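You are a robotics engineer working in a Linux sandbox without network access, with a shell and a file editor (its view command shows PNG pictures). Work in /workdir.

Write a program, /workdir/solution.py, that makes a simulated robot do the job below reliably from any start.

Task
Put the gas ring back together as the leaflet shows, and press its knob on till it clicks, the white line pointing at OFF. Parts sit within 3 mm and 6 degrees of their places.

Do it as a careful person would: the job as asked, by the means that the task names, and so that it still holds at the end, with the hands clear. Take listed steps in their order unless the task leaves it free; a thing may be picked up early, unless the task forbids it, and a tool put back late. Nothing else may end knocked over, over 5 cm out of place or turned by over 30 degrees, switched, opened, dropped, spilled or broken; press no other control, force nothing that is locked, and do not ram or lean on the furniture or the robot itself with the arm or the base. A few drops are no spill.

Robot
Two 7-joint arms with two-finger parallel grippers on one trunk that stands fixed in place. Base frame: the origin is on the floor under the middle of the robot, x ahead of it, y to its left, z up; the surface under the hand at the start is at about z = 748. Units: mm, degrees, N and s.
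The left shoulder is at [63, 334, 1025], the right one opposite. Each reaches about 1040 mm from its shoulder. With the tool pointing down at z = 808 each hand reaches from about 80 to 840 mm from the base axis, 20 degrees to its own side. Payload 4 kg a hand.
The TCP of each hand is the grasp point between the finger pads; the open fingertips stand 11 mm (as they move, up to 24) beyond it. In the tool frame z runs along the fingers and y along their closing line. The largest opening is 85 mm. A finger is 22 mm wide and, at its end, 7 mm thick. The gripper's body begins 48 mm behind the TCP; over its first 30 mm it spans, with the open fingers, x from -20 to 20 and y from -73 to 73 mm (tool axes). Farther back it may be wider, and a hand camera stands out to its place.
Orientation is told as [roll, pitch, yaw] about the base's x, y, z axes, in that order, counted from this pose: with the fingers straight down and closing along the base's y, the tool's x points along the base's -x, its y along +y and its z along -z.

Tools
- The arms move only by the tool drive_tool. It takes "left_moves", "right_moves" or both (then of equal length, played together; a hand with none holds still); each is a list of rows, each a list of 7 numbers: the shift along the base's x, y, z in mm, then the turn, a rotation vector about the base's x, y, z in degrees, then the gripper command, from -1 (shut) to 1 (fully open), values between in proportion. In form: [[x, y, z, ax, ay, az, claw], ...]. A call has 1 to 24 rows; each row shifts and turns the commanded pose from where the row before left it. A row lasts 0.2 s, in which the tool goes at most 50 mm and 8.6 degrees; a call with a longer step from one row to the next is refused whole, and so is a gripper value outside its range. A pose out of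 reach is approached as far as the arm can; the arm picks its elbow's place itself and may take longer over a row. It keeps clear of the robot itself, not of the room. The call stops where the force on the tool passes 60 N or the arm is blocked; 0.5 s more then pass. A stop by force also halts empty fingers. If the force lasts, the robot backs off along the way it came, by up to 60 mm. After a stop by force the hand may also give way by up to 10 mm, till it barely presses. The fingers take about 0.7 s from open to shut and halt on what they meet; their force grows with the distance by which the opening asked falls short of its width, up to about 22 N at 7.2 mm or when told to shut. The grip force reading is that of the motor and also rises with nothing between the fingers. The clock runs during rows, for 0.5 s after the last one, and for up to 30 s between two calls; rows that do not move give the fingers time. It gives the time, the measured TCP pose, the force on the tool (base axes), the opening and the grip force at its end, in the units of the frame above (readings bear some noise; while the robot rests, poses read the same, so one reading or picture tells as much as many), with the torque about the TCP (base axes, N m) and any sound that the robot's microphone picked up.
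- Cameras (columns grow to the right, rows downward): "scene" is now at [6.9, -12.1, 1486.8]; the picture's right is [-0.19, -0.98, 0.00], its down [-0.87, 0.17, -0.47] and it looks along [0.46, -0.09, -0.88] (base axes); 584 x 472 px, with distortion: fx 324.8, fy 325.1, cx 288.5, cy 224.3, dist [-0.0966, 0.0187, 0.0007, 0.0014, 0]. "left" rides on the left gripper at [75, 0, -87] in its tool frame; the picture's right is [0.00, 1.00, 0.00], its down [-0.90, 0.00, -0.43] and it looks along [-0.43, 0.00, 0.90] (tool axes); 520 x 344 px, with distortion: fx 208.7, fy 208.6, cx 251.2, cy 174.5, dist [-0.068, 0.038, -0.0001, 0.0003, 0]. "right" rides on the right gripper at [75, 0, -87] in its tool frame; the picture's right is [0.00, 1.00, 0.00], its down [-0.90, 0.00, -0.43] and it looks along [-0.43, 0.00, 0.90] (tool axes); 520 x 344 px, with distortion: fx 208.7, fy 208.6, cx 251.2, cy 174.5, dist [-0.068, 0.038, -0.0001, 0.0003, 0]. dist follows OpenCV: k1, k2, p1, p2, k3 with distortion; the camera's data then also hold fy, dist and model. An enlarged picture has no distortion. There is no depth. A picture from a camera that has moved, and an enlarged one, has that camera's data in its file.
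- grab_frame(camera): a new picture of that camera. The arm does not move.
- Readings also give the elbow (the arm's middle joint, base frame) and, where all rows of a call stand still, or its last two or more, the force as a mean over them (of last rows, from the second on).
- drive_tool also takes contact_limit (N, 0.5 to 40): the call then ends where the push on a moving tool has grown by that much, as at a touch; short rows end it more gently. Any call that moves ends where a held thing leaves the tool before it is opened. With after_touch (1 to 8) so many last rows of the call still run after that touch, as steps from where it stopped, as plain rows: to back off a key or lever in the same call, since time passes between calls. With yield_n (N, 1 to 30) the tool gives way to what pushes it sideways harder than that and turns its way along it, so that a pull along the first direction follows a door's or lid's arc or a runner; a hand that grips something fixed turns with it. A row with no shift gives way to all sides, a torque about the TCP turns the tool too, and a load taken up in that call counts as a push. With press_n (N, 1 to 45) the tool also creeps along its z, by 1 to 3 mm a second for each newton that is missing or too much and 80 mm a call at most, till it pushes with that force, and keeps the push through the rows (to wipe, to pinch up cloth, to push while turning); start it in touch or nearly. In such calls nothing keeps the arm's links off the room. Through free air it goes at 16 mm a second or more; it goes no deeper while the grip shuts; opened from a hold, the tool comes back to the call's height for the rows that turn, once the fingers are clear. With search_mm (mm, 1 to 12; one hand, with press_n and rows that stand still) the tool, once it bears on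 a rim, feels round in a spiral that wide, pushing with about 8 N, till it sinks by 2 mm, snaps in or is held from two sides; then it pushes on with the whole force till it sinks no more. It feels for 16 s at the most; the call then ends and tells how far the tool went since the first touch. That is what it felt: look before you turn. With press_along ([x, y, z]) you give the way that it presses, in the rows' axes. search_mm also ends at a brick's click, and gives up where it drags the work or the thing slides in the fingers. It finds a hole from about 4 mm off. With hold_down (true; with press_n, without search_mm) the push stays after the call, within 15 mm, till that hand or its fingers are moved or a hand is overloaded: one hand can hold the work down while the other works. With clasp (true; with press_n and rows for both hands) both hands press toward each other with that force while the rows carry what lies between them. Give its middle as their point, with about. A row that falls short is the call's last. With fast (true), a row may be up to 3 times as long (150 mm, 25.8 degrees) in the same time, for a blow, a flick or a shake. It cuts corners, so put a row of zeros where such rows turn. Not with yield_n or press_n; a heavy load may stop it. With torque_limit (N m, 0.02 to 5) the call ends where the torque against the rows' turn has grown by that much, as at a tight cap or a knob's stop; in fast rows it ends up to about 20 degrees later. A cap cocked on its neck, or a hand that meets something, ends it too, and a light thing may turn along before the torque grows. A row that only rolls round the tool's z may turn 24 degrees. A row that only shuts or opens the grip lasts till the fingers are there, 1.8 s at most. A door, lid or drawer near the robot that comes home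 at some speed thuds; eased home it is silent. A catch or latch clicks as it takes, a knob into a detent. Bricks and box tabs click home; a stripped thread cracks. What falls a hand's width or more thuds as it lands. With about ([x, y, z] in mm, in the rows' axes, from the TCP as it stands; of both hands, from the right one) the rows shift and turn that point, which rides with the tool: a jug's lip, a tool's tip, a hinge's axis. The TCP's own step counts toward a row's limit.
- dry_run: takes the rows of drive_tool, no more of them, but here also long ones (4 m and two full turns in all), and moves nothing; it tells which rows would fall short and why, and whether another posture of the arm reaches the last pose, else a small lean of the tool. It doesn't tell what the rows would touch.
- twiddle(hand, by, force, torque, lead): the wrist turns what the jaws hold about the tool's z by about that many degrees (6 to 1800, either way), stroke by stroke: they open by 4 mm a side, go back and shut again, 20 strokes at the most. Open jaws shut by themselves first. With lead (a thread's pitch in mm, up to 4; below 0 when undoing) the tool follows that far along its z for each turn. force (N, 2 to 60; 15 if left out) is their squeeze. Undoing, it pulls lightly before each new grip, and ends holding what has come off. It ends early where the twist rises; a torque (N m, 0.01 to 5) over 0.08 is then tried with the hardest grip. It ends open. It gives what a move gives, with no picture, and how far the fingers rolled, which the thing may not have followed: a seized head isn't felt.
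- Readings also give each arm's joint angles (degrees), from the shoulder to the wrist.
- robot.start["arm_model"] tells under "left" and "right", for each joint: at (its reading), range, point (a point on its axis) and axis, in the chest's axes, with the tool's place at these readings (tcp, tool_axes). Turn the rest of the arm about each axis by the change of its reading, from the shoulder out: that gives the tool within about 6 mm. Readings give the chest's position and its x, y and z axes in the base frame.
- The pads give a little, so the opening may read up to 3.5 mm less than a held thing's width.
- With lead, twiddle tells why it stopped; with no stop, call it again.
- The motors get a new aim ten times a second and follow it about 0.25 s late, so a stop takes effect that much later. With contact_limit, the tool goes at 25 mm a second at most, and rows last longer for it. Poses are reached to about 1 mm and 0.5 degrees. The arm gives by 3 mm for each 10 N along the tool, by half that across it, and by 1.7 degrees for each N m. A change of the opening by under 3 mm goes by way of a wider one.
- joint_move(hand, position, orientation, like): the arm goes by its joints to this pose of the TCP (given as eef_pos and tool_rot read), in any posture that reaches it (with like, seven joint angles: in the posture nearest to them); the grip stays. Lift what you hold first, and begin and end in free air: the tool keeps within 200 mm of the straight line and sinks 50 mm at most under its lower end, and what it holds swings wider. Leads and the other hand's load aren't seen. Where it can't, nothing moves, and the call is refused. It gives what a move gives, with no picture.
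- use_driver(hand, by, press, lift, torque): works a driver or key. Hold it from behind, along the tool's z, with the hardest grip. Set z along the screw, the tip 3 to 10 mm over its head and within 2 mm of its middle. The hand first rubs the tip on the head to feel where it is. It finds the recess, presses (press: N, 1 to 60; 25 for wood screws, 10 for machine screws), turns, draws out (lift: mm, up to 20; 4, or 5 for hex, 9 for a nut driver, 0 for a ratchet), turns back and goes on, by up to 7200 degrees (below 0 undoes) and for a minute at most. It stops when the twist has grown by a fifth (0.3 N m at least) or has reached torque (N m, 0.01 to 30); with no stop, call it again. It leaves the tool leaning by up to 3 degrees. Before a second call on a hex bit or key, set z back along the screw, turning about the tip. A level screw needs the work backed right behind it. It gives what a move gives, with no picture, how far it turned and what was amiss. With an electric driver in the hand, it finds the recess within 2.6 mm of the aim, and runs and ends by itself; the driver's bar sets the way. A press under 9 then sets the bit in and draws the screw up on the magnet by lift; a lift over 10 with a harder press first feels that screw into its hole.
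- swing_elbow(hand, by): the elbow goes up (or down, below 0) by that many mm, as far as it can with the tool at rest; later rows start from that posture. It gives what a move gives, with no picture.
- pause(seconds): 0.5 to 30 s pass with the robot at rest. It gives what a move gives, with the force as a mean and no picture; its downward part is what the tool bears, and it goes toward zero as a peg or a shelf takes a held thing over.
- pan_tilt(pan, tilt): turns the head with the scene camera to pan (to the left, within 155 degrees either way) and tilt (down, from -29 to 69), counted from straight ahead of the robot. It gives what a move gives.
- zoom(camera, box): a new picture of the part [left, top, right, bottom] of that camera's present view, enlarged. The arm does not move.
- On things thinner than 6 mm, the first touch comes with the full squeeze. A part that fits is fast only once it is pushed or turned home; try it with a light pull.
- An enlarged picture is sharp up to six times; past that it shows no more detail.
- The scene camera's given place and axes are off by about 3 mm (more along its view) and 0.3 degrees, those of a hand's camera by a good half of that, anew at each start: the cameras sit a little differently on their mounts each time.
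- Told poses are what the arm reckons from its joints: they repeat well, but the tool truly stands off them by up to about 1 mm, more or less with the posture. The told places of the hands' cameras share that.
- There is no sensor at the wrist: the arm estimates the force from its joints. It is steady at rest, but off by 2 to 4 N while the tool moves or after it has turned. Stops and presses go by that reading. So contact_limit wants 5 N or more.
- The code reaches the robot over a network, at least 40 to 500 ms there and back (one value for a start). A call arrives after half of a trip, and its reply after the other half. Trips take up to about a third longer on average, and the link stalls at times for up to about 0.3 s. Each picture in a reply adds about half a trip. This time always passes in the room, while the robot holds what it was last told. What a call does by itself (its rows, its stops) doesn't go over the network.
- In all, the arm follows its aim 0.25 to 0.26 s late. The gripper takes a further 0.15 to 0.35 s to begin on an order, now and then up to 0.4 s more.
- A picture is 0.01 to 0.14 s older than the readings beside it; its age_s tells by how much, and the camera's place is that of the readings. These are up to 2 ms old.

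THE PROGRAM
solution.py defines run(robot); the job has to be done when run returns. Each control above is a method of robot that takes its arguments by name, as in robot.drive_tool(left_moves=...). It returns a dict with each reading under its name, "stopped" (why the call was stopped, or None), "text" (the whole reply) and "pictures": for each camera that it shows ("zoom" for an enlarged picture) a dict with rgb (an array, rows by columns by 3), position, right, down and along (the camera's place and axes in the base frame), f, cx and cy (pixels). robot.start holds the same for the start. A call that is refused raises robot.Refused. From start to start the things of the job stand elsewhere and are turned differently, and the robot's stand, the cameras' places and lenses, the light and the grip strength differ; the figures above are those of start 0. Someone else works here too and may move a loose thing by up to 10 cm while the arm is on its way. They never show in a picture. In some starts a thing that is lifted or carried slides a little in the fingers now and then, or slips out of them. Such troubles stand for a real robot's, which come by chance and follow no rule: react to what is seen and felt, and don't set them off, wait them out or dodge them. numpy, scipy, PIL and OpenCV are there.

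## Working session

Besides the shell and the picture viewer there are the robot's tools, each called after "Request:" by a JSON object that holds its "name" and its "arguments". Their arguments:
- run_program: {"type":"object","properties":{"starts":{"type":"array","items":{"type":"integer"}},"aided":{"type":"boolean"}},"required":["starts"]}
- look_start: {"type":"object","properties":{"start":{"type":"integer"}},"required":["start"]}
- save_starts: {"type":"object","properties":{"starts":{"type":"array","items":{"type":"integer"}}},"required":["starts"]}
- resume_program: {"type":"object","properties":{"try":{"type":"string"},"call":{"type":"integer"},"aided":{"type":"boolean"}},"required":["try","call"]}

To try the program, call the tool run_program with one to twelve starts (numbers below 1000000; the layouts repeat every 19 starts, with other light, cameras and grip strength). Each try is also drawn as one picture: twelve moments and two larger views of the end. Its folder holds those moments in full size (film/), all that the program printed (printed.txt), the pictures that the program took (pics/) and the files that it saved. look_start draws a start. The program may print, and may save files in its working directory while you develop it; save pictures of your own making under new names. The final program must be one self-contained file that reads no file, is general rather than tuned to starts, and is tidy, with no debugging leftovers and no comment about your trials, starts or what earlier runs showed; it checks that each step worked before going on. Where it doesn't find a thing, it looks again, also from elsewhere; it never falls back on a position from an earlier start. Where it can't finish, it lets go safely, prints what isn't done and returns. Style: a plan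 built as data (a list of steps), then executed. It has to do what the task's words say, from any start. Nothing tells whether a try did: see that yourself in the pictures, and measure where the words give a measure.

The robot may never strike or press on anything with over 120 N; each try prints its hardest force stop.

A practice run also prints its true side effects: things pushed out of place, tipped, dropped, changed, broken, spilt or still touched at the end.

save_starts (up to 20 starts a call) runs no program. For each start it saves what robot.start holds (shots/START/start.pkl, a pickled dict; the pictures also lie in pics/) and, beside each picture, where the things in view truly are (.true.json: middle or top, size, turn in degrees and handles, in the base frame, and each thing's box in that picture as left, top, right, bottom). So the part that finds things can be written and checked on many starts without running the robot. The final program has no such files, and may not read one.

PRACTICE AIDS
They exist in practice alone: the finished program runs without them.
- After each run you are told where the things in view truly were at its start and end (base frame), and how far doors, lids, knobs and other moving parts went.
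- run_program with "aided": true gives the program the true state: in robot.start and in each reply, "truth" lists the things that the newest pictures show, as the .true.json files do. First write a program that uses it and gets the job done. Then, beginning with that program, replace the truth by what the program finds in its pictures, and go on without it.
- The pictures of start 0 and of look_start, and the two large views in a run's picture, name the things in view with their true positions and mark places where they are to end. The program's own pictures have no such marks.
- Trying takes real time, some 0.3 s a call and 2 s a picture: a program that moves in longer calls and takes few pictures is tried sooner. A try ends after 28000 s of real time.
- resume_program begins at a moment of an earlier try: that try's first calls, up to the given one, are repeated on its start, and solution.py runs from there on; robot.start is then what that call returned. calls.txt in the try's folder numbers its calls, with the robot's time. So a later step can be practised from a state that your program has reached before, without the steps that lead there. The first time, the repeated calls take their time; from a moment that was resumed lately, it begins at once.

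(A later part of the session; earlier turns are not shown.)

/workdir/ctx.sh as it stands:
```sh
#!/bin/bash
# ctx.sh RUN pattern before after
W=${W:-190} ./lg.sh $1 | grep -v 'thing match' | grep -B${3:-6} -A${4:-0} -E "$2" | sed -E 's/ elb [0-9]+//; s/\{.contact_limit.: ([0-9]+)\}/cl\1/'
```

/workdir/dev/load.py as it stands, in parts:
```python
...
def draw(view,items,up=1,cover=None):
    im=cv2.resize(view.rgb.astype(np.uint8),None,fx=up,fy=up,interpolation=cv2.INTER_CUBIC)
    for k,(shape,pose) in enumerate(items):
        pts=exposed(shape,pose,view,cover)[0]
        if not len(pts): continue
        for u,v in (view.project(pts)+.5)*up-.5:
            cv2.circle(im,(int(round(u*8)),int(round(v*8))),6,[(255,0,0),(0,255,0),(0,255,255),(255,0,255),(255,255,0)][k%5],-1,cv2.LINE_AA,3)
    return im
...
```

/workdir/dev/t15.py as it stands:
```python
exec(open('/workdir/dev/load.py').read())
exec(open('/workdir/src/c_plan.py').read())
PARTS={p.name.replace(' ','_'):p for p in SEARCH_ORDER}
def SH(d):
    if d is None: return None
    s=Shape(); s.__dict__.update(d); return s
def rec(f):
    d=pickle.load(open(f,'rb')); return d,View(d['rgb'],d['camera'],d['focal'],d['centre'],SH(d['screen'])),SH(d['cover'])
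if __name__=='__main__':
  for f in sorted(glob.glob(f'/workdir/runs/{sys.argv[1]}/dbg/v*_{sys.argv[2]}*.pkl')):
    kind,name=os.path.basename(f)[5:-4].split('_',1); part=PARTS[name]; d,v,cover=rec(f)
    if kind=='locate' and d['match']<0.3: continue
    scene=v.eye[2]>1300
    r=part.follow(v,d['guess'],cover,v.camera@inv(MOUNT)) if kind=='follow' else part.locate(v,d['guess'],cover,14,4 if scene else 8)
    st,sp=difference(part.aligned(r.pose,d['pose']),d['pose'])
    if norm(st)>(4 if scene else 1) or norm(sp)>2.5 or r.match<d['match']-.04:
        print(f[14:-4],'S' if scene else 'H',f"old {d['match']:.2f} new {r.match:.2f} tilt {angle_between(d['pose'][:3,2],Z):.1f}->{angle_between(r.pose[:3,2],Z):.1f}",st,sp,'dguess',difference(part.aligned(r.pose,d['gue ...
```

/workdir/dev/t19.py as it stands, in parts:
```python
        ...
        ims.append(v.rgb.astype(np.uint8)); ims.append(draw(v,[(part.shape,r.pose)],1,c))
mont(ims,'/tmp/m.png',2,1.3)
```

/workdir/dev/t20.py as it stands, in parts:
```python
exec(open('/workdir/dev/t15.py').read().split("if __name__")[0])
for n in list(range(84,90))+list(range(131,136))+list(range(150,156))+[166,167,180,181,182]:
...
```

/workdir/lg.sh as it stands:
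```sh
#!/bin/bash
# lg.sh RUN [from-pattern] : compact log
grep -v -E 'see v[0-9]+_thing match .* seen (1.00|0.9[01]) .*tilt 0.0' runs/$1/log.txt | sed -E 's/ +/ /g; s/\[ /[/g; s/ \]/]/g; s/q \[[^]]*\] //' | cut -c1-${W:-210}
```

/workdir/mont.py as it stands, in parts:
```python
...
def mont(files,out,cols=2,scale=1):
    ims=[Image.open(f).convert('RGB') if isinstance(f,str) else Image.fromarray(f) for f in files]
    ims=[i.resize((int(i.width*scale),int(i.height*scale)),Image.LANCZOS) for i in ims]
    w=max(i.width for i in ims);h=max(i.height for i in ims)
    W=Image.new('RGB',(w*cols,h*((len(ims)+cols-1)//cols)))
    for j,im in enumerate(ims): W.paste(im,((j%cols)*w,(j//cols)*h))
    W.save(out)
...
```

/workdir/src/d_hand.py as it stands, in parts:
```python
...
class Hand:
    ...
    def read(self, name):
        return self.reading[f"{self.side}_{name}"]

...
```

Request:
{"name": "run_program", "arguments": {"starts": [0,1,2,3,4,5,7,8]}}

```text
start 0: the program ran to its end; ended at 415 s after 349 calls; force stops 0; side effects: ring support was dropped, not set down; ring head was dropped, not set down; picture: runs/018_start0/film.png
truly, at the start (base frame, mm): gas ring body middle [399.0, -120.0, 807.0], turned -88.0 degrees; drip dish middle [534.0, -428.0, 767.0], turned -176.0 degrees; burner head middle [385.0, -508.0, 768.0], turned -19.0 degrees; flame crown middle [237.0, -493.0, 766.0], turned -134.0 degrees; burner cap middle [224.0, 102.0, 765.0], turned -104.0 degrees; pan support middle [409.0, 231.0, 791.0], turned -30.0 degrees; coffee pot trivet middle [308.0, -330.0, 766.0], turned -88.0 degrees; gas knob middle [228.0, 189.0, 774.0], turned -139.0 degrees; gas ring leaflet middle [707.0, -104.0, 881.0], turned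 -93.0 degrees; beech pastry board middle [397.0, -120.0, 754.0], turned -88.0 degrees
truly, at the end (base frame, mm): gas ring body middle [399.0, -120.0, 807.0], turned -88.0 degrees; drip dish middle [426.0, -119.0, 828.0], turned -95.0 degrees; burner head middle [427.0, -127.0, 840.0], turned -89.0 degrees; flame crown middle [427.0, -119.0, 853.0], turned -14.0 degrees; burner cap middle [428.0, -120.0, 862.0], turned -57.0 degrees; pan support middle [426.0, -118.0, 852.0], turned -178.0 degrees; coffee pot trivet middle [425.0, -119.0, 881.0], turned 1.0 degrees; gas knob middle [279.0, -123.0, 837.0], turned -88.0 degrees; linen box middle [475.0, 852.0, 770.0], turned -90.0 degrees
drip dish: injected drop
burner head: injected drop
flame crown: injected drop
pan support: injected drop
knob: injected drop
The gas ring is put together.

start 1: the program ran to its end; ended at 523 s after 479 calls; force stops 0; side effects: none; picture: runs/018_start1/film.png
truly, at the start (base frame, mm): gas ring body middle [501.0, -101.0, 807.0], turned -91.0 degrees; drip dish middle [571.0, -337.0, 767.0], turned -91.0 degrees; burner head middle [495.0, -473.0, 771.0], turned -85.0 degrees; flame crown middle [342.0, -425.0, 768.0], turned 45.0 degrees; burner cap middle [392.0, 81.0, 765.0], turned 65.0 degrees; pan support middle [555.0, 158.0, 791.0], turned -91.0 degrees; coffee pot trivet middle [401.0, -308.0, 766.0], turned -91.0 degrees; gas knob middle [377.0, 184.0, 774.0], turned 45.0 degrees; beech pastry board middle [499.0, -101.0, 754.0], turned -91.0 degrees
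truly, at the end (base frame, mm): gas ring body middle [501.0, -101.0, 807.0], turned -91.0 degrees; drip dish middle [529.0, -102.0, 828.0], turned -25.0 degrees; burner head middle [529.0, -110.0, 840.0], turned -91.0 degrees; flame crown middle [529.0, -102.0, 853.0], turned 51.0 degrees; burner cap middle [529.0, -103.0, 862.0], turned -16.0 degrees; pan support middle [528.0, -101.0, 852.0], turned 179.0 degrees; coffee pot trivet middle [528.0, -102.0, 881.0], turned -91.0 degrees; gas knob middle [381.0, -99.0, 837.0], turned -91.0 degrees; linen box middle [575.0, 852.0, 770.0], turned -90.0 degrees
drip dish: injected drop
burner head: injected drop
flame crown: injected drop
flame crown: it does not sit right
burner cap: injected drop
burner cap: neither hand can grip it and bring it to its place
burner cap: neither hand can grip it and bring it to its place
burner cap: neither hand can grip it and bring it to its place
burner cap: neither hand can grip it and bring it to its place
burner cap: it does not sit right
pan support: injected drop
knob: injected drop
The gas ring is put together.

start 2: the program ran to its end; ended at 618 s after 400 calls; force stops 0; side effects: ring head was dropped, not set down; ring cap was dropped, not set down; picture: runs/018_start2/film.png
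truly, at the start (base frame, mm): gas ring body middle [496.0, 59.0, 807.0], turned -89.0 degrees; drip dish middle [573.0, -175.0, 767.0], turned -89.0 degrees; burner head middle [453.0, -329.0, 769.0], turned -177.0 degrees; flame crown middle [365.0, -299.0, 768.0], turned 8.0 degrees; burner cap middle [334.0, 416.0, 766.0], turned -180.0 degrees; pan support middle [546.0, 357.0, 791.0], turned 170.0 degrees; coffee pot trivet middle [402.0, -150.0, 766.0], turned -89.0 degrees; gas knob middle [382.0, 338.0, 774.0], turned 116.0 degrees; beech pastry board middle [494.0, 59.0, 754.0], turned -89.0 degrees
truly, at the end (base frame, mm): gas ring body middle [496.0, 59.0, 807.0], turned -89.0 degrees; drip dish middle [524.0, 59.0, 828.0], turned -59.0 degrees; burner head middle [522.0, 52.0, 840.0], turned -89.0 degrees; flame crown middle [523.0, 61.0, 853.0], turned 54.0 degrees; burner cap middle [524.0, 61.0, 862.0], turned 108.0 degrees; pan support middle [523.0, 60.0, 852.0], turned -179.0 degrees; coffee pot trivet middle [522.0, 60.0, 881.0], turned -89.0 degrees; gas knob middle [355.0, 284.0, 774.0], turned 14.0 degrees
burner head: injected drop
burner head: it is not where it was
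burner cap: injected drop
trivet: injected drop
knob: injected drop
knob: neither hand can grip it and bring it to its place
knob: it is not where it was
knob: it is not where it was
knob: it is not where it was
knob: it is not where it was
knob: it is not where it was
knob: it is not where it was
Not done: knob

start 3: the program ran to its end; ended at 641 s after 428 calls; force stops 0; side effects: ring trivet was dropped, not set down; ring head was dropped, not set down; picture: runs/018_start3/film.png
truly, at the start (base frame, mm): gas ring body middle [531.0, 72.0, 807.0], turned -91.0 degrees; drip dish middle [602.0, -164.0, 767.0], turned -91.0 degrees; burner head middle [496.0, -341.0, 759.0], turned 130.0 degrees; flame crown middle [360.0, -284.0, 768.0], turned -162.0 degrees; burner cap middle [419.0, 250.0, 765.0], turned 25.0 degrees; pan support middle [584.0, 331.0, 791.0], turned -91.0 degrees; coffee pot trivet middle [432.0, -135.0, 766.0], turned -91.0 degrees; gas knob middle [413.0, 397.0, 774.0], turned -14.0 degrees; beech pastry board middle [529.0, 72.0, 754.0], turned -91.0 degrees
truly, at the end (base frame, mm): gas ring body middle [531.0, 72.0, 807.0], turned -91.0 degrees; drip dish middle [558.0, 72.0, 828.0], turned -61.0 degrees; burner head middle [558.0, 63.0, 840.0], turned -91.0 degrees; flame crown middle [559.0, 71.0, 853.0], turned -130.0 degrees; burner cap middle [560.0, 70.0, 862.0], turned 141.0 degrees; pan support middle [558.0, 71.0, 852.0], turned -91.0 degrees; coffee pot trivet middle [558.0, 71.0, 881.0], turned -91.0 degrees; gas knob middle [411.0, 73.0, 837.0], turned -91.0 degrees
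burner head: injected drop
burner cap: injected drop
burner cap: the fingers missed it
pan support: injected drop
trivet: it is not where it was
trivet: injected drop
knob: injected drop
The gas ring is put together.

start 4: the program ran to its end; ended at 458 s after 338 calls; force stops 0; side effects: ring head was dropped, not set down; ring trivet was dropped, not set down; picture: runs/018_start4/film.png
truly, at the start (base frame, mm): gas ring body middle [518.0, -41.0, 807.0], turned 87.0 degrees; drip dish middle [621.0, -387.0, 767.0], turned 76.0 degrees; burner head middle [426.0, -374.0, 771.0], turned 101.0 degrees; flame crown middle [406.0, -479.0, 756.0], turned -105.0 degrees; burner cap middle [434.0, 174.0, 766.0], turned 83.0 degrees; pan support middle [614.0, 297.0, 785.0], turned -99.0 degrees; coffee pot trivet middle [444.0, -263.0, 766.0], turned -91.0 degrees; gas knob middle [434.0, 317.0, 774.0], turned -70.0 degrees; beech pastry board middle [542.0, -57.0, 754.0], turned -91.0 degrees
truly, at the end (base frame, mm): gas ring body middle [518.0, -41.0, 807.0], turned 87.0 degrees; drip dish middle [491.0, -40.0, 828.0], turned 117.0 degrees; burner head middle [491.0, -31.0, 840.0], turned 86.0 degrees; flame crown middle [492.0, -39.0, 853.0], turned -4.0 degrees; burner cap middle [492.0, -39.0, 862.0], turned 52.0 degrees; pan support middle [491.0, -39.0, 852.0], turned -93.0 degrees; coffee pot trivet middle [491.0, -40.0, 881.0], turned 177.0 degrees; gas knob middle [638.0, -48.0, 837.0], turned 87.0 degrees
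burner head: injected drop
burner cap: injected drop
pan support: injected drop
trivet: injected drop
knob: injected drop
The gas ring is put together.

start 5: the program ran to its end; ended at 429 s after 335 calls; force stops 0; side effects: none; picture: runs/018_start5/film.png
truly, at the start (base frame, mm): gas ring body middle [481.0, 122.0, 807.0], turned -90.0 degrees; drip dish middle [572.0, -133.0, 767.0], turned -16.0 degrees; burner head middle [394.0, -192.0, 771.0], turned -94.0 degrees; flame crown middle [346.0, -286.0, 756.0], turned 121.0 degrees; burner cap middle [361.0, 353.0, 766.0], turned -81.0 degrees; pan support middle [532.0, 382.0, 791.0], turned -90.0 degrees; coffee pot trivet middle [384.0, -86.0, 766.0], turned -90.0 degrees; gas knob middle [359.0, 450.0, 774.0], turned 54.0 degrees; beech pastry board middle [479.0, 122.0, 754.0], turned -90.0 degrees
truly, at the end (base frame, mm): gas ring body middle [481.0, 122.0, 807.0], turned -90.0 degrees; drip dish middle [508.0, 121.0, 828.0], turned 13.0 degrees; burner head middle [507.0, 114.0, 840.0], turned -90.0 degrees; flame crown middle [507.0, 122.0, 853.0], turned 166.0 degrees; burner cap middle [506.0, 122.0, 862.0], turned 1.0 degrees; pan support middle [508.0, 123.0, 852.0], turned 180.0 degrees; coffee pot trivet middle [509.0, 123.0, 881.0], turned 90.0 degrees; gas knob middle [361.0, 123.0, 837.0], turned -91.0 degrees
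burner cap: injected drop
pan support: injected drop
pan support: the left hand did not get there: out of reach
pan support: it slipped out of the fingers
trivet: injected drop
knob: injected drop
The gas ring is put together.

start 7: the program ran to its end; ended at 402 s after 403 calls; force stops 0; side effects: ring crown was dropped, not set down; ring head was dropped, not set down; picture: runs/018_start7/film.png
truly, at the start (base frame, mm): gas ring body middle [604.0, 1.0, 807.0], turned -90.0 degrees; drip dish middle [676.0, -234.0, 767.0], turned -90.0 degrees; burner head middle [562.0, -426.0, 759.0], turned -123.0 degrees; flame crown middle [437.0, -390.0, 764.0], turned -171.0 degrees; burner cap middle [474.0, 243.0, 766.0], turned 43.0 degrees; pan support middle [654.0, 261.0, 791.0], turned -90.0 degrees; coffee pot trivet middle [506.0, -207.0, 766.0], turned -90.0 degrees; gas knob middle [484.0, 400.0, 767.0], turned -179.0 degrees; beech pastry board middle [602.0, 1.0, 754.0], turned -90.0 degrees
truly, at the end (base frame, mm): gas ring body middle [604.0, 1.0, 807.0], turned -90.0 degrees; drip dish middle [630.0, 0.0, 828.0], turned -77.0 degrees; burner head middle [631.0, -7.0, 840.0], turned -90.0 degrees; flame crown middle [576.0, -192.0, 772.0], turned 151.0 degrees; burner cap middle [474.0, 243.0, 766.0], turned 43.0 degrees; pan support middle [654.0, 261.0, 791.0], turned -90.0 degrees; coffee pot trivet middle [506.0, -207.0, 766.0], turned -90.0 degrees; gas knob middle [484.0, 400.0, 767.0], turned -179.0 degrees
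burner head: injected drop
flame crown: injected drop
flame crown: neither hand can grip it and bring it to its place
flame crown: it is not where it was
flame crown: it is not where it was
flame crown: it is not where it was
flame crown: it is not where it was
flame crown: it is not where it was
flame crown: it is not where it was
Not done: flame crown, burner cap, pan support, trivet, knob

start 8: the program ran to its end; ended at 721 s after 678 calls; force stops 0; side effects: ring cap was dropped, not set down; ring crown was dropped, not set down; picture: runs/018_start8/film.png
truly, at the start (base frame, mm): gas ring body middle [606.0, 41.0, 807.0], turned -90.0 degrees; drip dish middle [678.0, -194.0, 767.0], turned -90.0 degrees; burner head middle [490.0, -273.0, 771.0], turned 57.0 degrees; flame crown middle [510.0, -377.0, 756.0], turned -42.0 degrees; burner cap middle [449.0, 287.0, 766.0], turned -8.0 degrees; pan support middle [657.0, 301.0, 791.0], turned -90.0 degrees; coffee pot trivet middle [508.0, -166.0, 766.0], turned -90.0 degrees; gas knob middle [424.0, 356.0, 769.0], turned -98.0 degrees; beech pastry board middle [604.0, 41.0, 754.0], turned -90.0 degrees
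truly, at the end (base frame, mm): gas ring body middle [606.0, 41.0, 807.0], turned -90.0 degrees; drip dish middle [633.0, 41.0, 828.0], turned -60.0 degrees; burner head middle [634.0, 33.0, 840.0], turned -91.0 degrees; flame crown middle [634.0, 41.0, 853.0], turned 33.0 degrees; burner cap middle [627.0, 43.0, 867.0], turned -71.0 degrees; pan support middle [657.0, 301.0, 791.0], turned -90.0 degrees; coffee pot trivet middle [508.0, -166.0, 766.0], turned -90.0 degrees; gas knob middle [423.0, 356.0, 769.0], turned -98.0 degrees
drip dish: it is not where it was
flame crown: injected drop
burner cap: injected drop
burner cap: it does not sit right
burner cap: it has swivelled in the fingers
burner cap: it has swivelled in the fingers
burner cap: it does not go onto its seat
burner cap: it slipped out of the fingers
burner cap: it has swivelled in the fingers
burner cap: it does not go onto its seat
Not done: burner cap, pan support, trivet, knob
```

```bash
cd /workdir; for r in 018_start2 018_start7 018_start8 018_start1; do echo "== $r"; grep -h INJECT runs/$r/log.txt | cut -c1-120; done; W=150 ./lg.sh 018_start2 | sed -n '/INJECT knob/,$p' | grep -E 'locate_knob|SETBACK|MOVE' | head -12;  W=150 ./lg.sh 018_start7 | sed -n '/INJECT flame/,$p' | grep -E 'locate_flame|SETBACK|MOVE' | head -12; W=150 ./lg.sh 018_start8 | sed -n '/INJECT burner cap/,$p' | grep -E '_burner_cap|SETBACK|MOVE|misfit' | head -30
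```

```text
== 018_start2
[  91.2] INJECT burner head 9 22 [ 489.37 -157.03  876.23] None
[ 228.6] INJECT burner cap 7 32 [363.86 357.51 881.64] None
[ 315.0] INJECT trivet 2 17 [ 402.91 -150.84  876.32] thud
[ 373.0] INJECT knob 17 34 [379.79 190.96 870.06] None
== 018_start7
[  96.4] INJECT burner head 7 24 [ 580.52 -321.7   875.57] thud
[ 169.9] INJECT flame crown 15 25 [ 566.54 -128.29  885.41] None
== 018_start8
[ 154.9] INJECT flame crown 11 25 [ 563.86 -191.44  884.66] thud
[ 219.4] INJECT burner cap 9 20 [533.78 173.28 881.16] None
== 018_start1
[  42.4] INJECT drip dish 6 15 [ 554.01 -232.99  870.32] None
[ 108.3] INJECT burner head 10 21 [ 512.78 -270.18  875.6 ] thud
[ 175.6] INJECT flame crown 10 22 [ 429.9  -273.74  884.98] None
[ 274.9] INJECT burner cap 9 17 [474.78 -28.03 882.09] None
[ 378.4] INJECT pan support 3 17 [551.55 134.42 869.55] None
[ 467.8] INJECT knob 8 25 [378.87  94.7  870.76] thud
[373.0] SETBACK injected drop
[382.9] see v131_locate_knob match 0.00 seen 1.00 [387.1 330.53 762.38] yaw 78.7 tilt 2.0 d [1.14 -1.32 0.1] [-2.84 -0.14 -125.84]
[382.9] see v132_locate_knob match 0.26 seen 1.00 [357.97 287.89 754.36] yaw 102.0 tilt 13.1 d [1.51 3.01 -2.64] [7.56 12.95 101.53]
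[382.9] see v133_locate_knob match 0.26 seen 1.00 [361.49 289.05 760.69] yaw 118.8 tilt 50.2 d [23.03 22.17 3.69] [-20.83 -56.11 109.87]
[382.9] see v134_locate_knob match 0.15 seen 1.00 [338.05 -309.92 748.71] yaw -168.9 tilt 4.6 d [11.59 -0.8 -8.29] [-3.33 5.91 -168.77]
[382.9] see v135_locate_knob match 0.26 seen 0.95 [738.26 -138.29 757.77] yaw -5.8 tilt 6.8 d [18.47 13.49 0.77] [2.61 -6.27 -5.8]
[382.9] see v136_locate_knob match 0.06 seen 0.38 [555.78 -65.95 757.05] yaw 0.7 tilt 5.4 d [11.33 15.17 0.05] [-5.32 1.12 0.68]
[382.9] see v137_locate_knob match 0.57 seen 0.87 [486.36 44.42 880.33] yaw -72.7 tilt 47.3 d [-12.37 1.34 1.34] [-30.1 40.52 -68.27]
[382.9] SETBACK neither hand can grip it and bring it to its place
[382.9] see v141_locate_knob match 0.59 seen 0.92 [484.56 44.2 882.54] yaw -73.5 tilt 48.4 d [-1.79 -0.23 2.21] [-0.7 1.12 -0.52]
[382.9] MOVE knob left gripcost 18.7 w 32.5 pick [496.42 43.97 913.95] 1 [1. 8.] strain 3.7 crowd 4.1 place 76 [39. -10.] strain 0.9 crowd 0.1 cpu 0.2
[411.8] see v142_locate_knob match 0.30 seen 0.98 [498.97 55.52 874.81] yaw -0.8 tilt 3.7 d [14.41 11.32 -7.74] [34.51 -40.88 66.33]
[169.9] SETBACK injected drop
[178.6] see v064_locate_flame_crown match 0.02 seen 1.00 [442.78 -391.86 756.81] yaw 0.3 tilt 1.8 d [5.66 -3.97 -0.27] [-14.88 7.15 0.5]
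[178.6] see v065_locate_flame_crown match 0.31 seen 1.00 [577.86 -194.06 756.64] yaw 0.0 tilt 10.7 d [-1.94 0.47 -0.36] [0.76 10.67 0.]
[178.6] see v066_locate_flame_crown match 0.49 seen 0.50 [736.55 297.97 756.53] yaw -0.0 tilt 41.4 d [4.75 12.51 -0.47] [-16.61 37.95 -0.]
[178.6] see v067_locate_flame_crown match 0.11 seen 1.00 [347.44 195.44 755.73] yaw 0.0 tilt 3.4 d [-4.36 -0.02 -1.27] [-0.64 3.37 0.]
[178.6] see v068_locate_flame_crown match 0.18 seen 1.00 [483.68 -224.18 759.3] yaw -0.0 tilt 4.9 d [7.88 8.35 2.3] [-4.85 -0.89 -0.]
[178.6] see v069_locate_flame_crown match 0.17 seen 1.00 [471.87 244.34 761.14] yaw -0.0 tilt 29.0 d [20.07 12.87 4.14] [-10.05 -27.2 -0.]
[178.6] see v070_locate_flame_crown match 0.25 seen 1.00 [601.35 -0.88 853.48] yaw 0.0 tilt 13.6 d [-2.44 1.64 2.5] [13.36 2.33 0.]
[178.6] see v071_locate_flame_crown match 0.27 seen 1.00 [573.5 -2.87 882.9] yaw 0.0 tilt 12.5 d [-6.27 -0.29 3.93] [8.61 9.03 0.]
[178.6] see v072_locate_flame_crown match 0.32 seen 1.00 [749.89 -88.6 872.9] yaw -0.0 tilt 17.0 d [24.6 -1. -6.15] [-4.42 -16.43 -0.]
[178.6] see v073_locate_flame_crown match 0.20 seen 0.95 [538.87 59.94 824.8] yaw 0.0 tilt 21.9 d [-8.8 -1.42 1.84] [12.45 18.05 0.]
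[178.6] see v074_locate_flame_crown match 0.19 seen 0.91 [678.18 -60.4 822.14] yaw 0.0 tilt 13.1 d [-0.44 8.63 -0.88] [-1.08 13.05 0.]
[219.4] SETBACK injected drop
[226.8] see v084_locate_burner_cap match 0.05 seen 1.00 [452.04 301.08 759.68] yaw 0.0 tilt 2.0 d [2.39 14.54 0.12] [-1.31 1.52 0.]
[226.8] see v085_locate_burner_cap match 0.85 seen 1.00 [516.48 230.67 760.97] yaw 0.0 tilt 1.1 d [2.13 1.6 3.97] [-0.61 0.95 0.]
[226.8] misfit moves choose burner cap [222.88 -96.18 1.16 0.]
[226.8] MOVE burner cap left gripcost 1.3 w 56.9 pick [515.46 228.03 784.02] -120 [8. -4.] strain 0.8 crowd 0.0 place 150 [-5. -9.] strain 1.0 crowd 2
[240.4] see v087_locate_burner_cap match 0.92 seen 1.00 [517.29 231.52 760.13] yaw 0.0 tilt 3.4 d [0.47 0.69 -0.34] [-2.15 1. 0.03]
[242.3] see v088_locate_burner_cap match 0.79 seen 1.00 [517.07 231.2 758.95] yaw 0.0 tilt 7.3 d [-0.23 -0.32 -1.18] [-3.78 1.36 0.06]
[242.3] misfit attempt carry_out burner cap [223.07 -97.7 7.35 0.]
[245.9] see v089_follow_burner_cap match 0.70 seen 1.00 [517.4 231.64 760.87] yaw 0.1 tilt 0.7 d [0.34 0.43 1.92] [5.95 -3.64 0.07]
[255.1] see v090_follow_burner_cap match 0.57 seen 0.90 [634.26 41.82 882.04] yaw -89.6 tilt 2.1 d [0.53 -0.5 0.87] [-0.89 -2.09 -0.]
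[255.1] misfit gauge place burner cap [1.44 25.34 2.16 0.]
[257.0] see v092_follow_burner_cap match 0.52 seen 0.91 [633.17 40.45 869.73] yaw -90.5 tilt 0.7 d [0.18 -0.26 -0.24] [0.69 -0.02 -0.]
[257.0] misfit gauge line_up burner cap [0.49 12.74 0.68 0.]
[260.1] see v094_follow_burner_cap match 0.57 seen 0.90 [634.06 40.38 864.05] yaw -90.6 tilt 1.7 d [-0.02 0.13 0.34] [-0.87 -1.57 -0.01]
[260.1] misfit gauge lower burner cap [0.38 6.92 1.79 0.]
[262.6] see v096_follow_burner_cap match 0.56 seen 0.90 [634.05 39.8 864.12] yaw -90.0 tilt 2.0 d [0.28 -0.25 0.33] [-0.52 -1.35 -0.]
[262.6] misfit gauge place burner cap [0.94 7.03 1.99 0.]
[264.5] see v098_follow_burner_cap match 0.53 seen 0.91 [633.13 40.73 870.58] yaw -90.0 tilt 1.4 d [-0.04 0.03 -0.52] [1.04 0.6 0.03]
[264.5] misfit gauge place burner cap [0.59 13.76 1.43 0.]
[266.2] see v100_follow_burner_cap match 0.53 seen 0.90 [634.15 40.41 869.84] yaw -90.4 tilt 1.4 d [-0.31 -0.3 0.11] [-1.09 0.73 0.]
[266.2] misfit gauge line_up burner cap [0.45 12.73 1.44 0.]
[267.9] see v102_follow_burner_cap match 0.48 seen 0.90 [633.16 39.84 868.02] yaw -90.5 tilt 0.8 d [-0.77 0.07 -0.18] [0.65 -0.7 -0.]
[267.9] misfit gauge line_up burner cap [0.97 11.08 0.67 0.]
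[269.5] see v104_follow_burner_cap match 0.53 seen 0.90 [633.66 40.49 866.11] yaw -90.4 tilt 1.1 d [0.13 -0.25 -0.85] [-0.05 1.11 0.]
[269.5] misfit gauge line_up burner cap [0.18 9.25 1.09 0.]
[272.2] see v106_follow_burner_cap match 0.51 seen 0.91 [633.82 40.2 863.71] yaw -90.4 tilt 0.6 d [0.66 0.02 0.44] [-0.1 -1.14 -0.]
[272.2] misfit gauge lower burner cap [0.07 6.86 0.69 0.]
[274.9] see v108_follow_burner_cap match 0.55 seen 0.71 [634.22 40.24 856.14] yaw -90.4 tilt 2.1 d [-0.26 0.27 -7.56] [0.64 2.18 0.]
[274.9] misfit gauge place burner cap [0.62 -0.61 2.02 0.]
[280.0] see v110_follow_burner_cap match 0.52 seen 1.00 [633.12 40.42 861.69] yaw -90.4 tilt 7.8 d [-1.07 0.21 5.55] [2.86 4.93 -0.04]
```

```bash
cd /workdir && cat > dev/show.py <<'EOF'
exec(open('/workdir/dev/t15.py').read().split("if __name__")[0])
ims=[]
for a in sys.argv[2:]:
    run,n=a.split(':'); over=n.endswith('+'); n=int(n.rstrip('+'))
    f=glob.glob(f'/workdir/runs/{run}/dbg/v{n:03d}_*.pkl')[0]
    d,v,c=rec(f); im=draw(v,[(SH(d['shape']),d['pose'])],1,c) if over else v.rgb.astype(np.uint8)
    im=cv2.resize(im,(460,int(460*im.shape[0]/im.shape[1]))); im=np.pad(im,((0,372-im.shape[0]),(0,0),(0,0))); cv2.putText(im,a,(5,15),0,.5,(255,255,0),1); ims.append(im)
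mont(ims,'/tmp/m.png',int(sys.argv[1]),1)
EOF
python dev/show.py 3 018_start2:132 018_start2:137+ 018_start7:65 018_start7:66+ 018_start8:85 018_start8:88 018_start8:94 018_start8:110+ 018_start8:108+
```

```text
Traceback (most recent call last):
  File "/workdir/dev/show.py", line 7, in <module>
    im=cv2.resize(im,(460,int(460*im.shape[0]/im.shape[1]))); im=np.pad(im,((0,372-im.shape[0]),(0,0),(0,0))); cv2.putText(im,a,(5,15),0,.5,(255,255,0),1); ims.append(im)
                                                                 ~~~~~~^^^^^^^^^^^^^^^^^^^^^^^^^^^^^^^^^^^^^^
ValueError: index can't contain negative values
```

View /tmp/m.png

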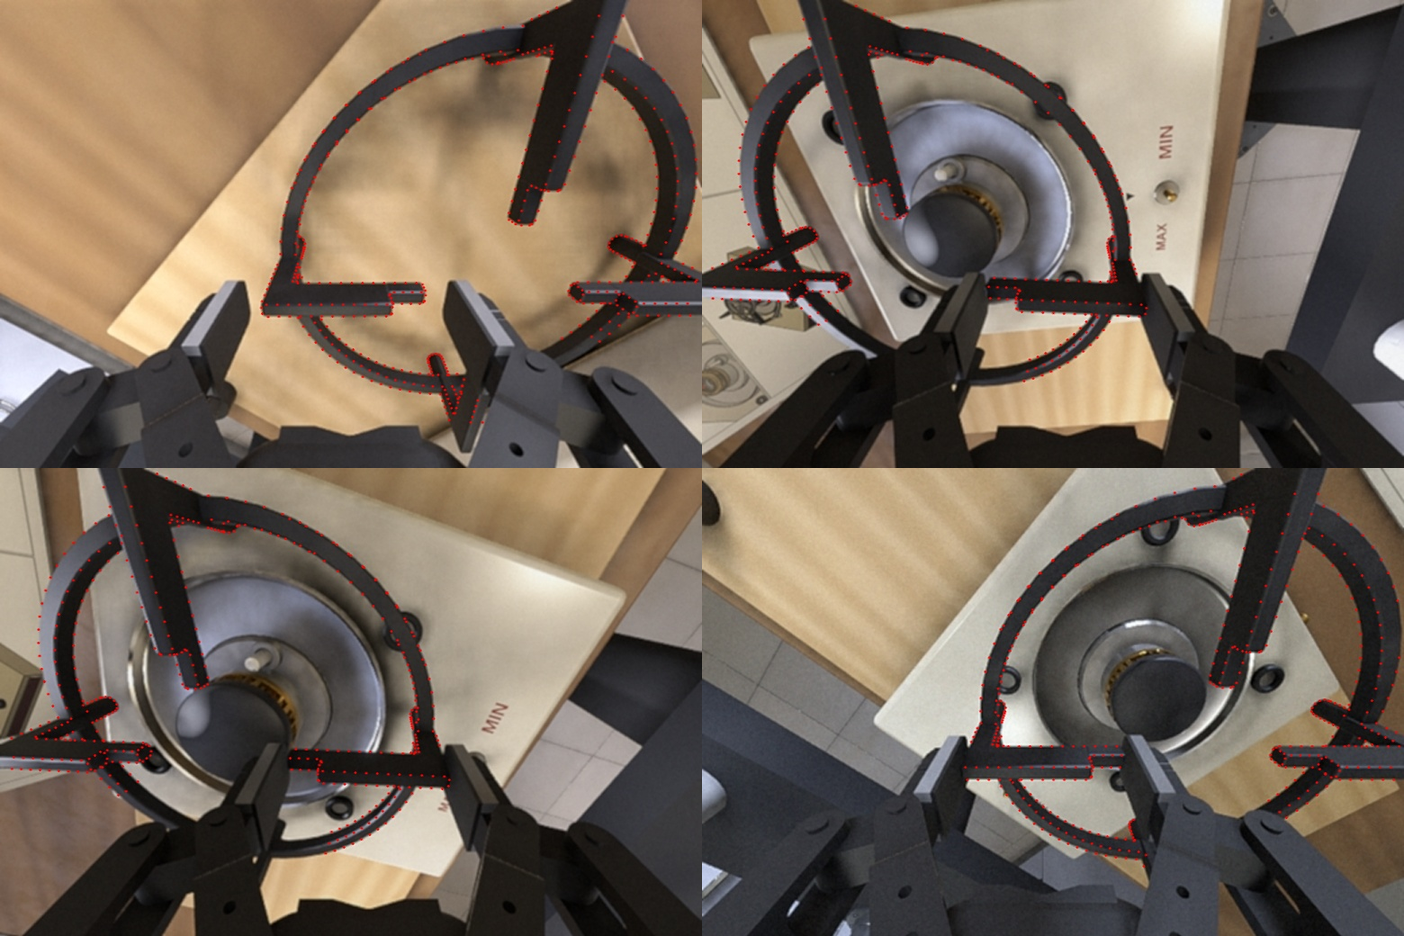

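```bash
cd /workdir && sed -i 's/im=cv2.resize(im,(460,int(460\*im.shape\[0\]\/im.shape\[1\]))); im=np.pad(im,((0,372-im.shape\[0\]),(0,0),(0,0)))/k=min(460\/im.shape[1],372\/im.shape[0]); im=cv2.resize(im,(int(k*im.shape[1]),int(k*im.shape[0]))); im=np.pad(im,((0,372-im.shape[0]),(0,460-im.shape[1]),(0,0)))/' dev/show.py && python dev/show.py 3 018_start2:132 018_start2:137+ 018_start7:65 018_start7:66+ 018_start8:85 018_start8:88 018_start8:94 018_start8:110+ 018_start8:108+ && echo ok
```

```text
ok
```

View /tmp/m.png

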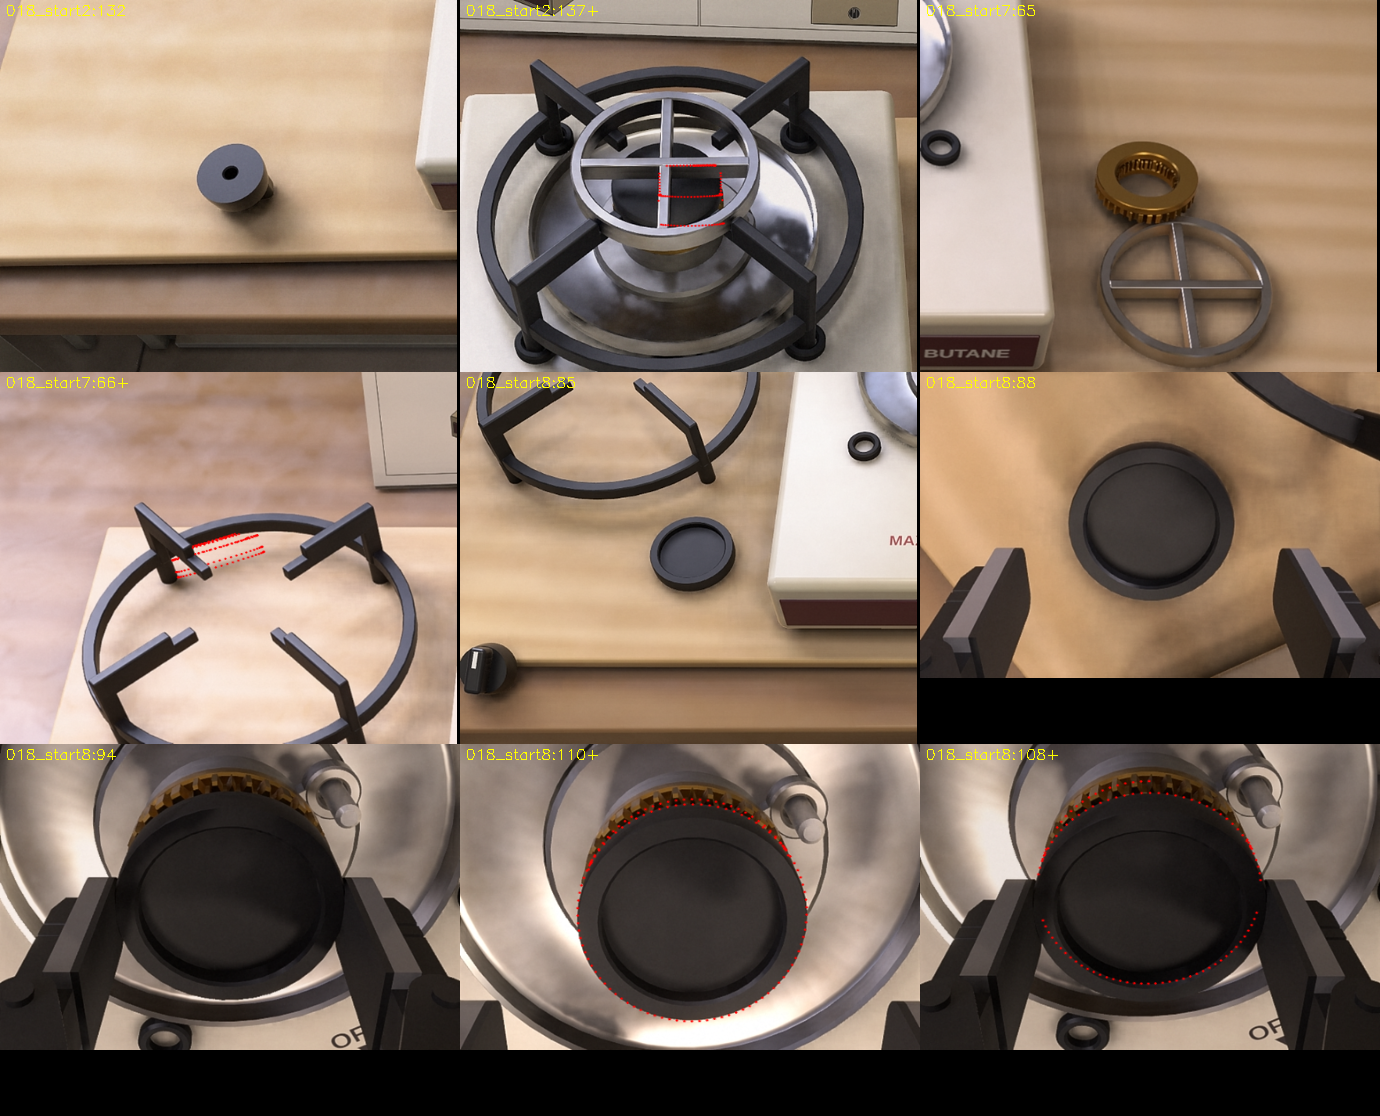

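```bash
cd /workdir && W=150 ./lg.sh 018_start1 | sed -n '/INJECT burner cap/,/MOVE pan/p' | grep -E '_burner_cap|SETBACK|MOVE|misfit (check|gauge)|dry run' | sed -E 's/ d \[.*//' | head -34; echo; W=190 ./ctx.sh 018_start5 'did not get there' 7 3; echo; W=170 ./ctx.sh 018_start3 'fingers missed' 8 0 | sed -E 's/err \[[^]]*\] \[[^]]*\] //'; echo;  W=170 ./ctx.sh 018_start1 'not sit right' 4 0 | head -5| sed -E 's/err \[[^]]*\] \[[^]]*\] //'
```

```text
[274.9] SETBACK injected drop
[282.3] see v149_locate_burner_cap match 0.01 seen 1.00 [392.27 79.1 761.23] yaw -0.0 tilt 1.8
[282.3] see v150_locate_burner_cap match 0.23 seen 1.00 [381.83 167.86 756.71] yaw 0.0 tilt 27.7
[282.3] see v151_locate_burner_cap match 0.32 seen 0.82 [398.27 -323.34 761.33] yaw 0.0 tilt 38.8
[282.3] see v152_locate_burner_cap match 0.23 seen 0.40 [545.44 87.93 756.76] yaw 0.0 tilt 3.8
[282.3] see v153_locate_burner_cap match 0.24 seen 0.52 [419.69 -327.83 756.55] yaw -0.0 tilt 18.9
[282.3] see v154_locate_burner_cap match 0.11 seen 0.84 [624.36 197.6 758.85] yaw 0.0 tilt 18.3
[282.3] see v155_locate_burner_cap match 0.68 seen 0.83 [464.9 -13.57 819.07] yaw -0.0 tilt 6.8
[282.3] SETBACK neither hand can grip it and bring it to its place
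[282.3] see v162_locate_burner_cap match 0.70 seen 0.84 [464.96 -13.62 818.95] yaw 0.0 tilt 7.2
[282.3] SETBACK neither hand can grip it and bring it to its place
[282.3] see v169_locate_burner_cap match 0.67 seen 0.83 [464.98 -13.6 818.93] yaw 0.0 tilt 6.9
[282.3] SETBACK neither hand can grip it and bring it to its place
[282.3] see v176_locate_burner_cap match 0.70 seen 0.85 [464.57 -13.61 819.51] yaw 0.0 tilt 7.6
[282.3] SETBACK neither hand can grip it and bring it to its place
[282.3] see v183_locate_burner_cap match 0.66 seen 0.83 [464.38 -13.58 819.79] yaw -0.0 tilt 7.0
[282.3] MOVE burner cap right gripcost 1.3 w 56.9 pick [465.13 -14.33 843.52] -90 [3. 2.] strain 0.9 crowd 6.0 place -151 [5. -9.] strain 0.8 crowd 2.
[323.7] see v185_locate_burner_cap match 0.89 seen 1.00 [463.16 -11.82 825.73] yaw 0.1 tilt 8.9
[325.0] see v186_locate_burner_cap match 0.88 seen 1.00 [463.32 -11.7 825.75] yaw 0.0 tilt 7.9
[327.5] see v187_follow_burner_cap match 0.85 seen 1.00 [463.27 -11.74 825.92] yaw 0.1 tilt 7.4
[334.8] see v188_follow_burner_cap match 0.73 seen 0.90 [528.37 -100.31 880.52] yaw -60.7 tilt 0.8
[334.8] misfit gauge place burner cap [1.74 22.42 0.9 0.]
[336.0] see v190_follow_burner_cap match 0.81 seen 0.90 [528.56 -101.46 870.69] yaw -61.0 tilt 0.6
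[336.0] misfit gauge line_up burner cap [1.52 12.59 0.27 0.]
[337.3] see v192_follow_burner_cap match 0.81 seen 0.90 [529.74 -101.61 869.07] yaw -61.0 tilt 0.6
[337.3] misfit gauge line_up burner cap [0.51 10.98 0.23 0.]
[339.9] see v194_follow_burner_cap match 0.77 seen 0.90 [529.53 -101.76 858.53] yaw -61.0 tilt 0.2
[339.9] misfit gauge place burner cap [0.6 0.56 0.57 0.]
[345.1] see v196_follow_burner_cap match 0.70 seen 0.89 [529.36 -102.05 857.97] yaw -60.9 tilt 5.0
[345.1] misfit check attempt burner cap [0.61 0.11 4.75 0.]
[345.1] SETBACK it does not sit right
[349.4] see v203_locate_burner_cap match 0.84 seen 0.74 [531.35 -103.87 851.6] yaw -60.9 tilt 0.2
[349.4] MOVE burner cap right gripcost 0.0 w 56.9 pick [531.38 -103.92 873.48] 134 [0. 0.] strain 0.9 crowd inf place -136 [0. 0.] strain 0.9 crowd 3.
[359.8] see v205_locate_burner_cap match 0.74 seen 1.00 [529.67 -102.06 858.67] yaw -60.9 tilt 0.3

[239.3] see v091_locate_pan_support match 0.75 seen 0.89 [529.72 387.32 759.04] yaw 44.4 tilt 0.2 d [-0.16 -0.32 0.11] [0.01 -0.03 -0.02]
[239.3] misfit attempt carry_out pan support [265.85 -61.95 0.22 0.56]
[242.2] l 8 cl10 at [480.71 338.93 814.71] err [-0.02 -0.34 -0.14] [-0.2 -0.16 0.2] F [1.4, 0.8, 2.1] w 83.7 tw -46 
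[242.2] see v092_follow_pan_support match 0.70 seen 0.76 [529.85 387.09 758.9] yaw 44.4 tilt 0.2 d [0.13 -0.22 -0.15] [-0.03 -0. 0.04]
[244.5] l 1 at [480.75 338.62 814.8] err [0.02 -0.65 -0.05] [-0.27 0.05 0.3] F [2.0, 1.4, 0.5] w 68.9 tw -46 
[245.9] l 3 at [481.75 338.12 837.7] err [1.02 -1.15 2.85] [0.37 -0.31 0.2] F [-0.8, 0.5, -0.5] w 69.1 tw -46 
[247.7] l 1 at [483.35 338.42 845.5] err [2.62 -0.85 10.65] [-0.62 -0.3 -0.1] F [-3.0, -2.9, 28.8] w 17.3 tw -47 
[247.7] SETBACK the left hand did not get there: out of reach
[247.7] SETBACK it slipped out of the fingers
[254.4] l 16 at [378.75 582.22 1046.9] err [-1.25 2.22 -3.1] [-0.61 0.29 0.] F [0.6, -0.1, -0.4] w 0.0 tw -0 
[255.3] l 1 at [380.35 579.42 1050.3] err [0.35 -0.58 0.3] [-0.03 -0.28 -0.1] F [0.6, 0.0, 0.2] w 0.0 tw -0 

[288.3] l 3 at [458.21 191.55 884.87] F [0.9, -0.4, -1.8] w 70.7 tw -17 
[288.3] see v103_locate_burner_cap match 0.49 seen 1.00 [471.08 184.05 831.62] yaw -2.5 tilt 16.2 d [0.49 1.76 -4.1] [-1.28 2.64 -0.81]
[288.3] misfit attempt carry_out burner cap [142.47 -25.06 16.22 0.]
[290.1] l 1 at [460.98 194.67 879.78] F [0.5, 0.3, -1.1] w 70.7 tw -20 
[292.6] l 8 cl10 at [466.58 189.17 852.28] F [-1.3, -0.4, 0.6] w 70.7 tw -19 
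[292.6] see v104_follow_burner_cap match 0.49 seen 1.00 [471.3 185.15 826.91] yaw -2.6 tilt 10.1 d [0.22 1.1 -4.72] [3.98 4.69 -0.18]
[294.8] l 3 cl10 at [468.88 188.19 848.23] F [0.8, 1.2, -0.4] w 70.7 tw -19 
[297.4] l 1 at [470.78 188.29 856.93] F [-3.0, 2.6, 19.0] w 0.0 tw -19 
[297.4] SETBACK the fingers missed it

[243.6] l 5 at [519.06 -89.44 877.54] F [-1.7, -1.3, -2.4] w 71.5 tw -5 
[244.8] l 3 at [508.76 -78.84 908.34] F [-0.9, 0.7, -1.2] w 71.5 tw -5 
[244.8] see v127_follow_flame_crown match 0.54 seen 0.92 [527.4 -99.09 843.79] yaw 44.1 tilt 8.1 d [-1.29 1.68 0.29] [6.95 5.52 -0.01]
[244.8] misfit check attempt flame crown [1.58 0.49 8.3 0.]
[244.8] SETBACK it does not sit right
```

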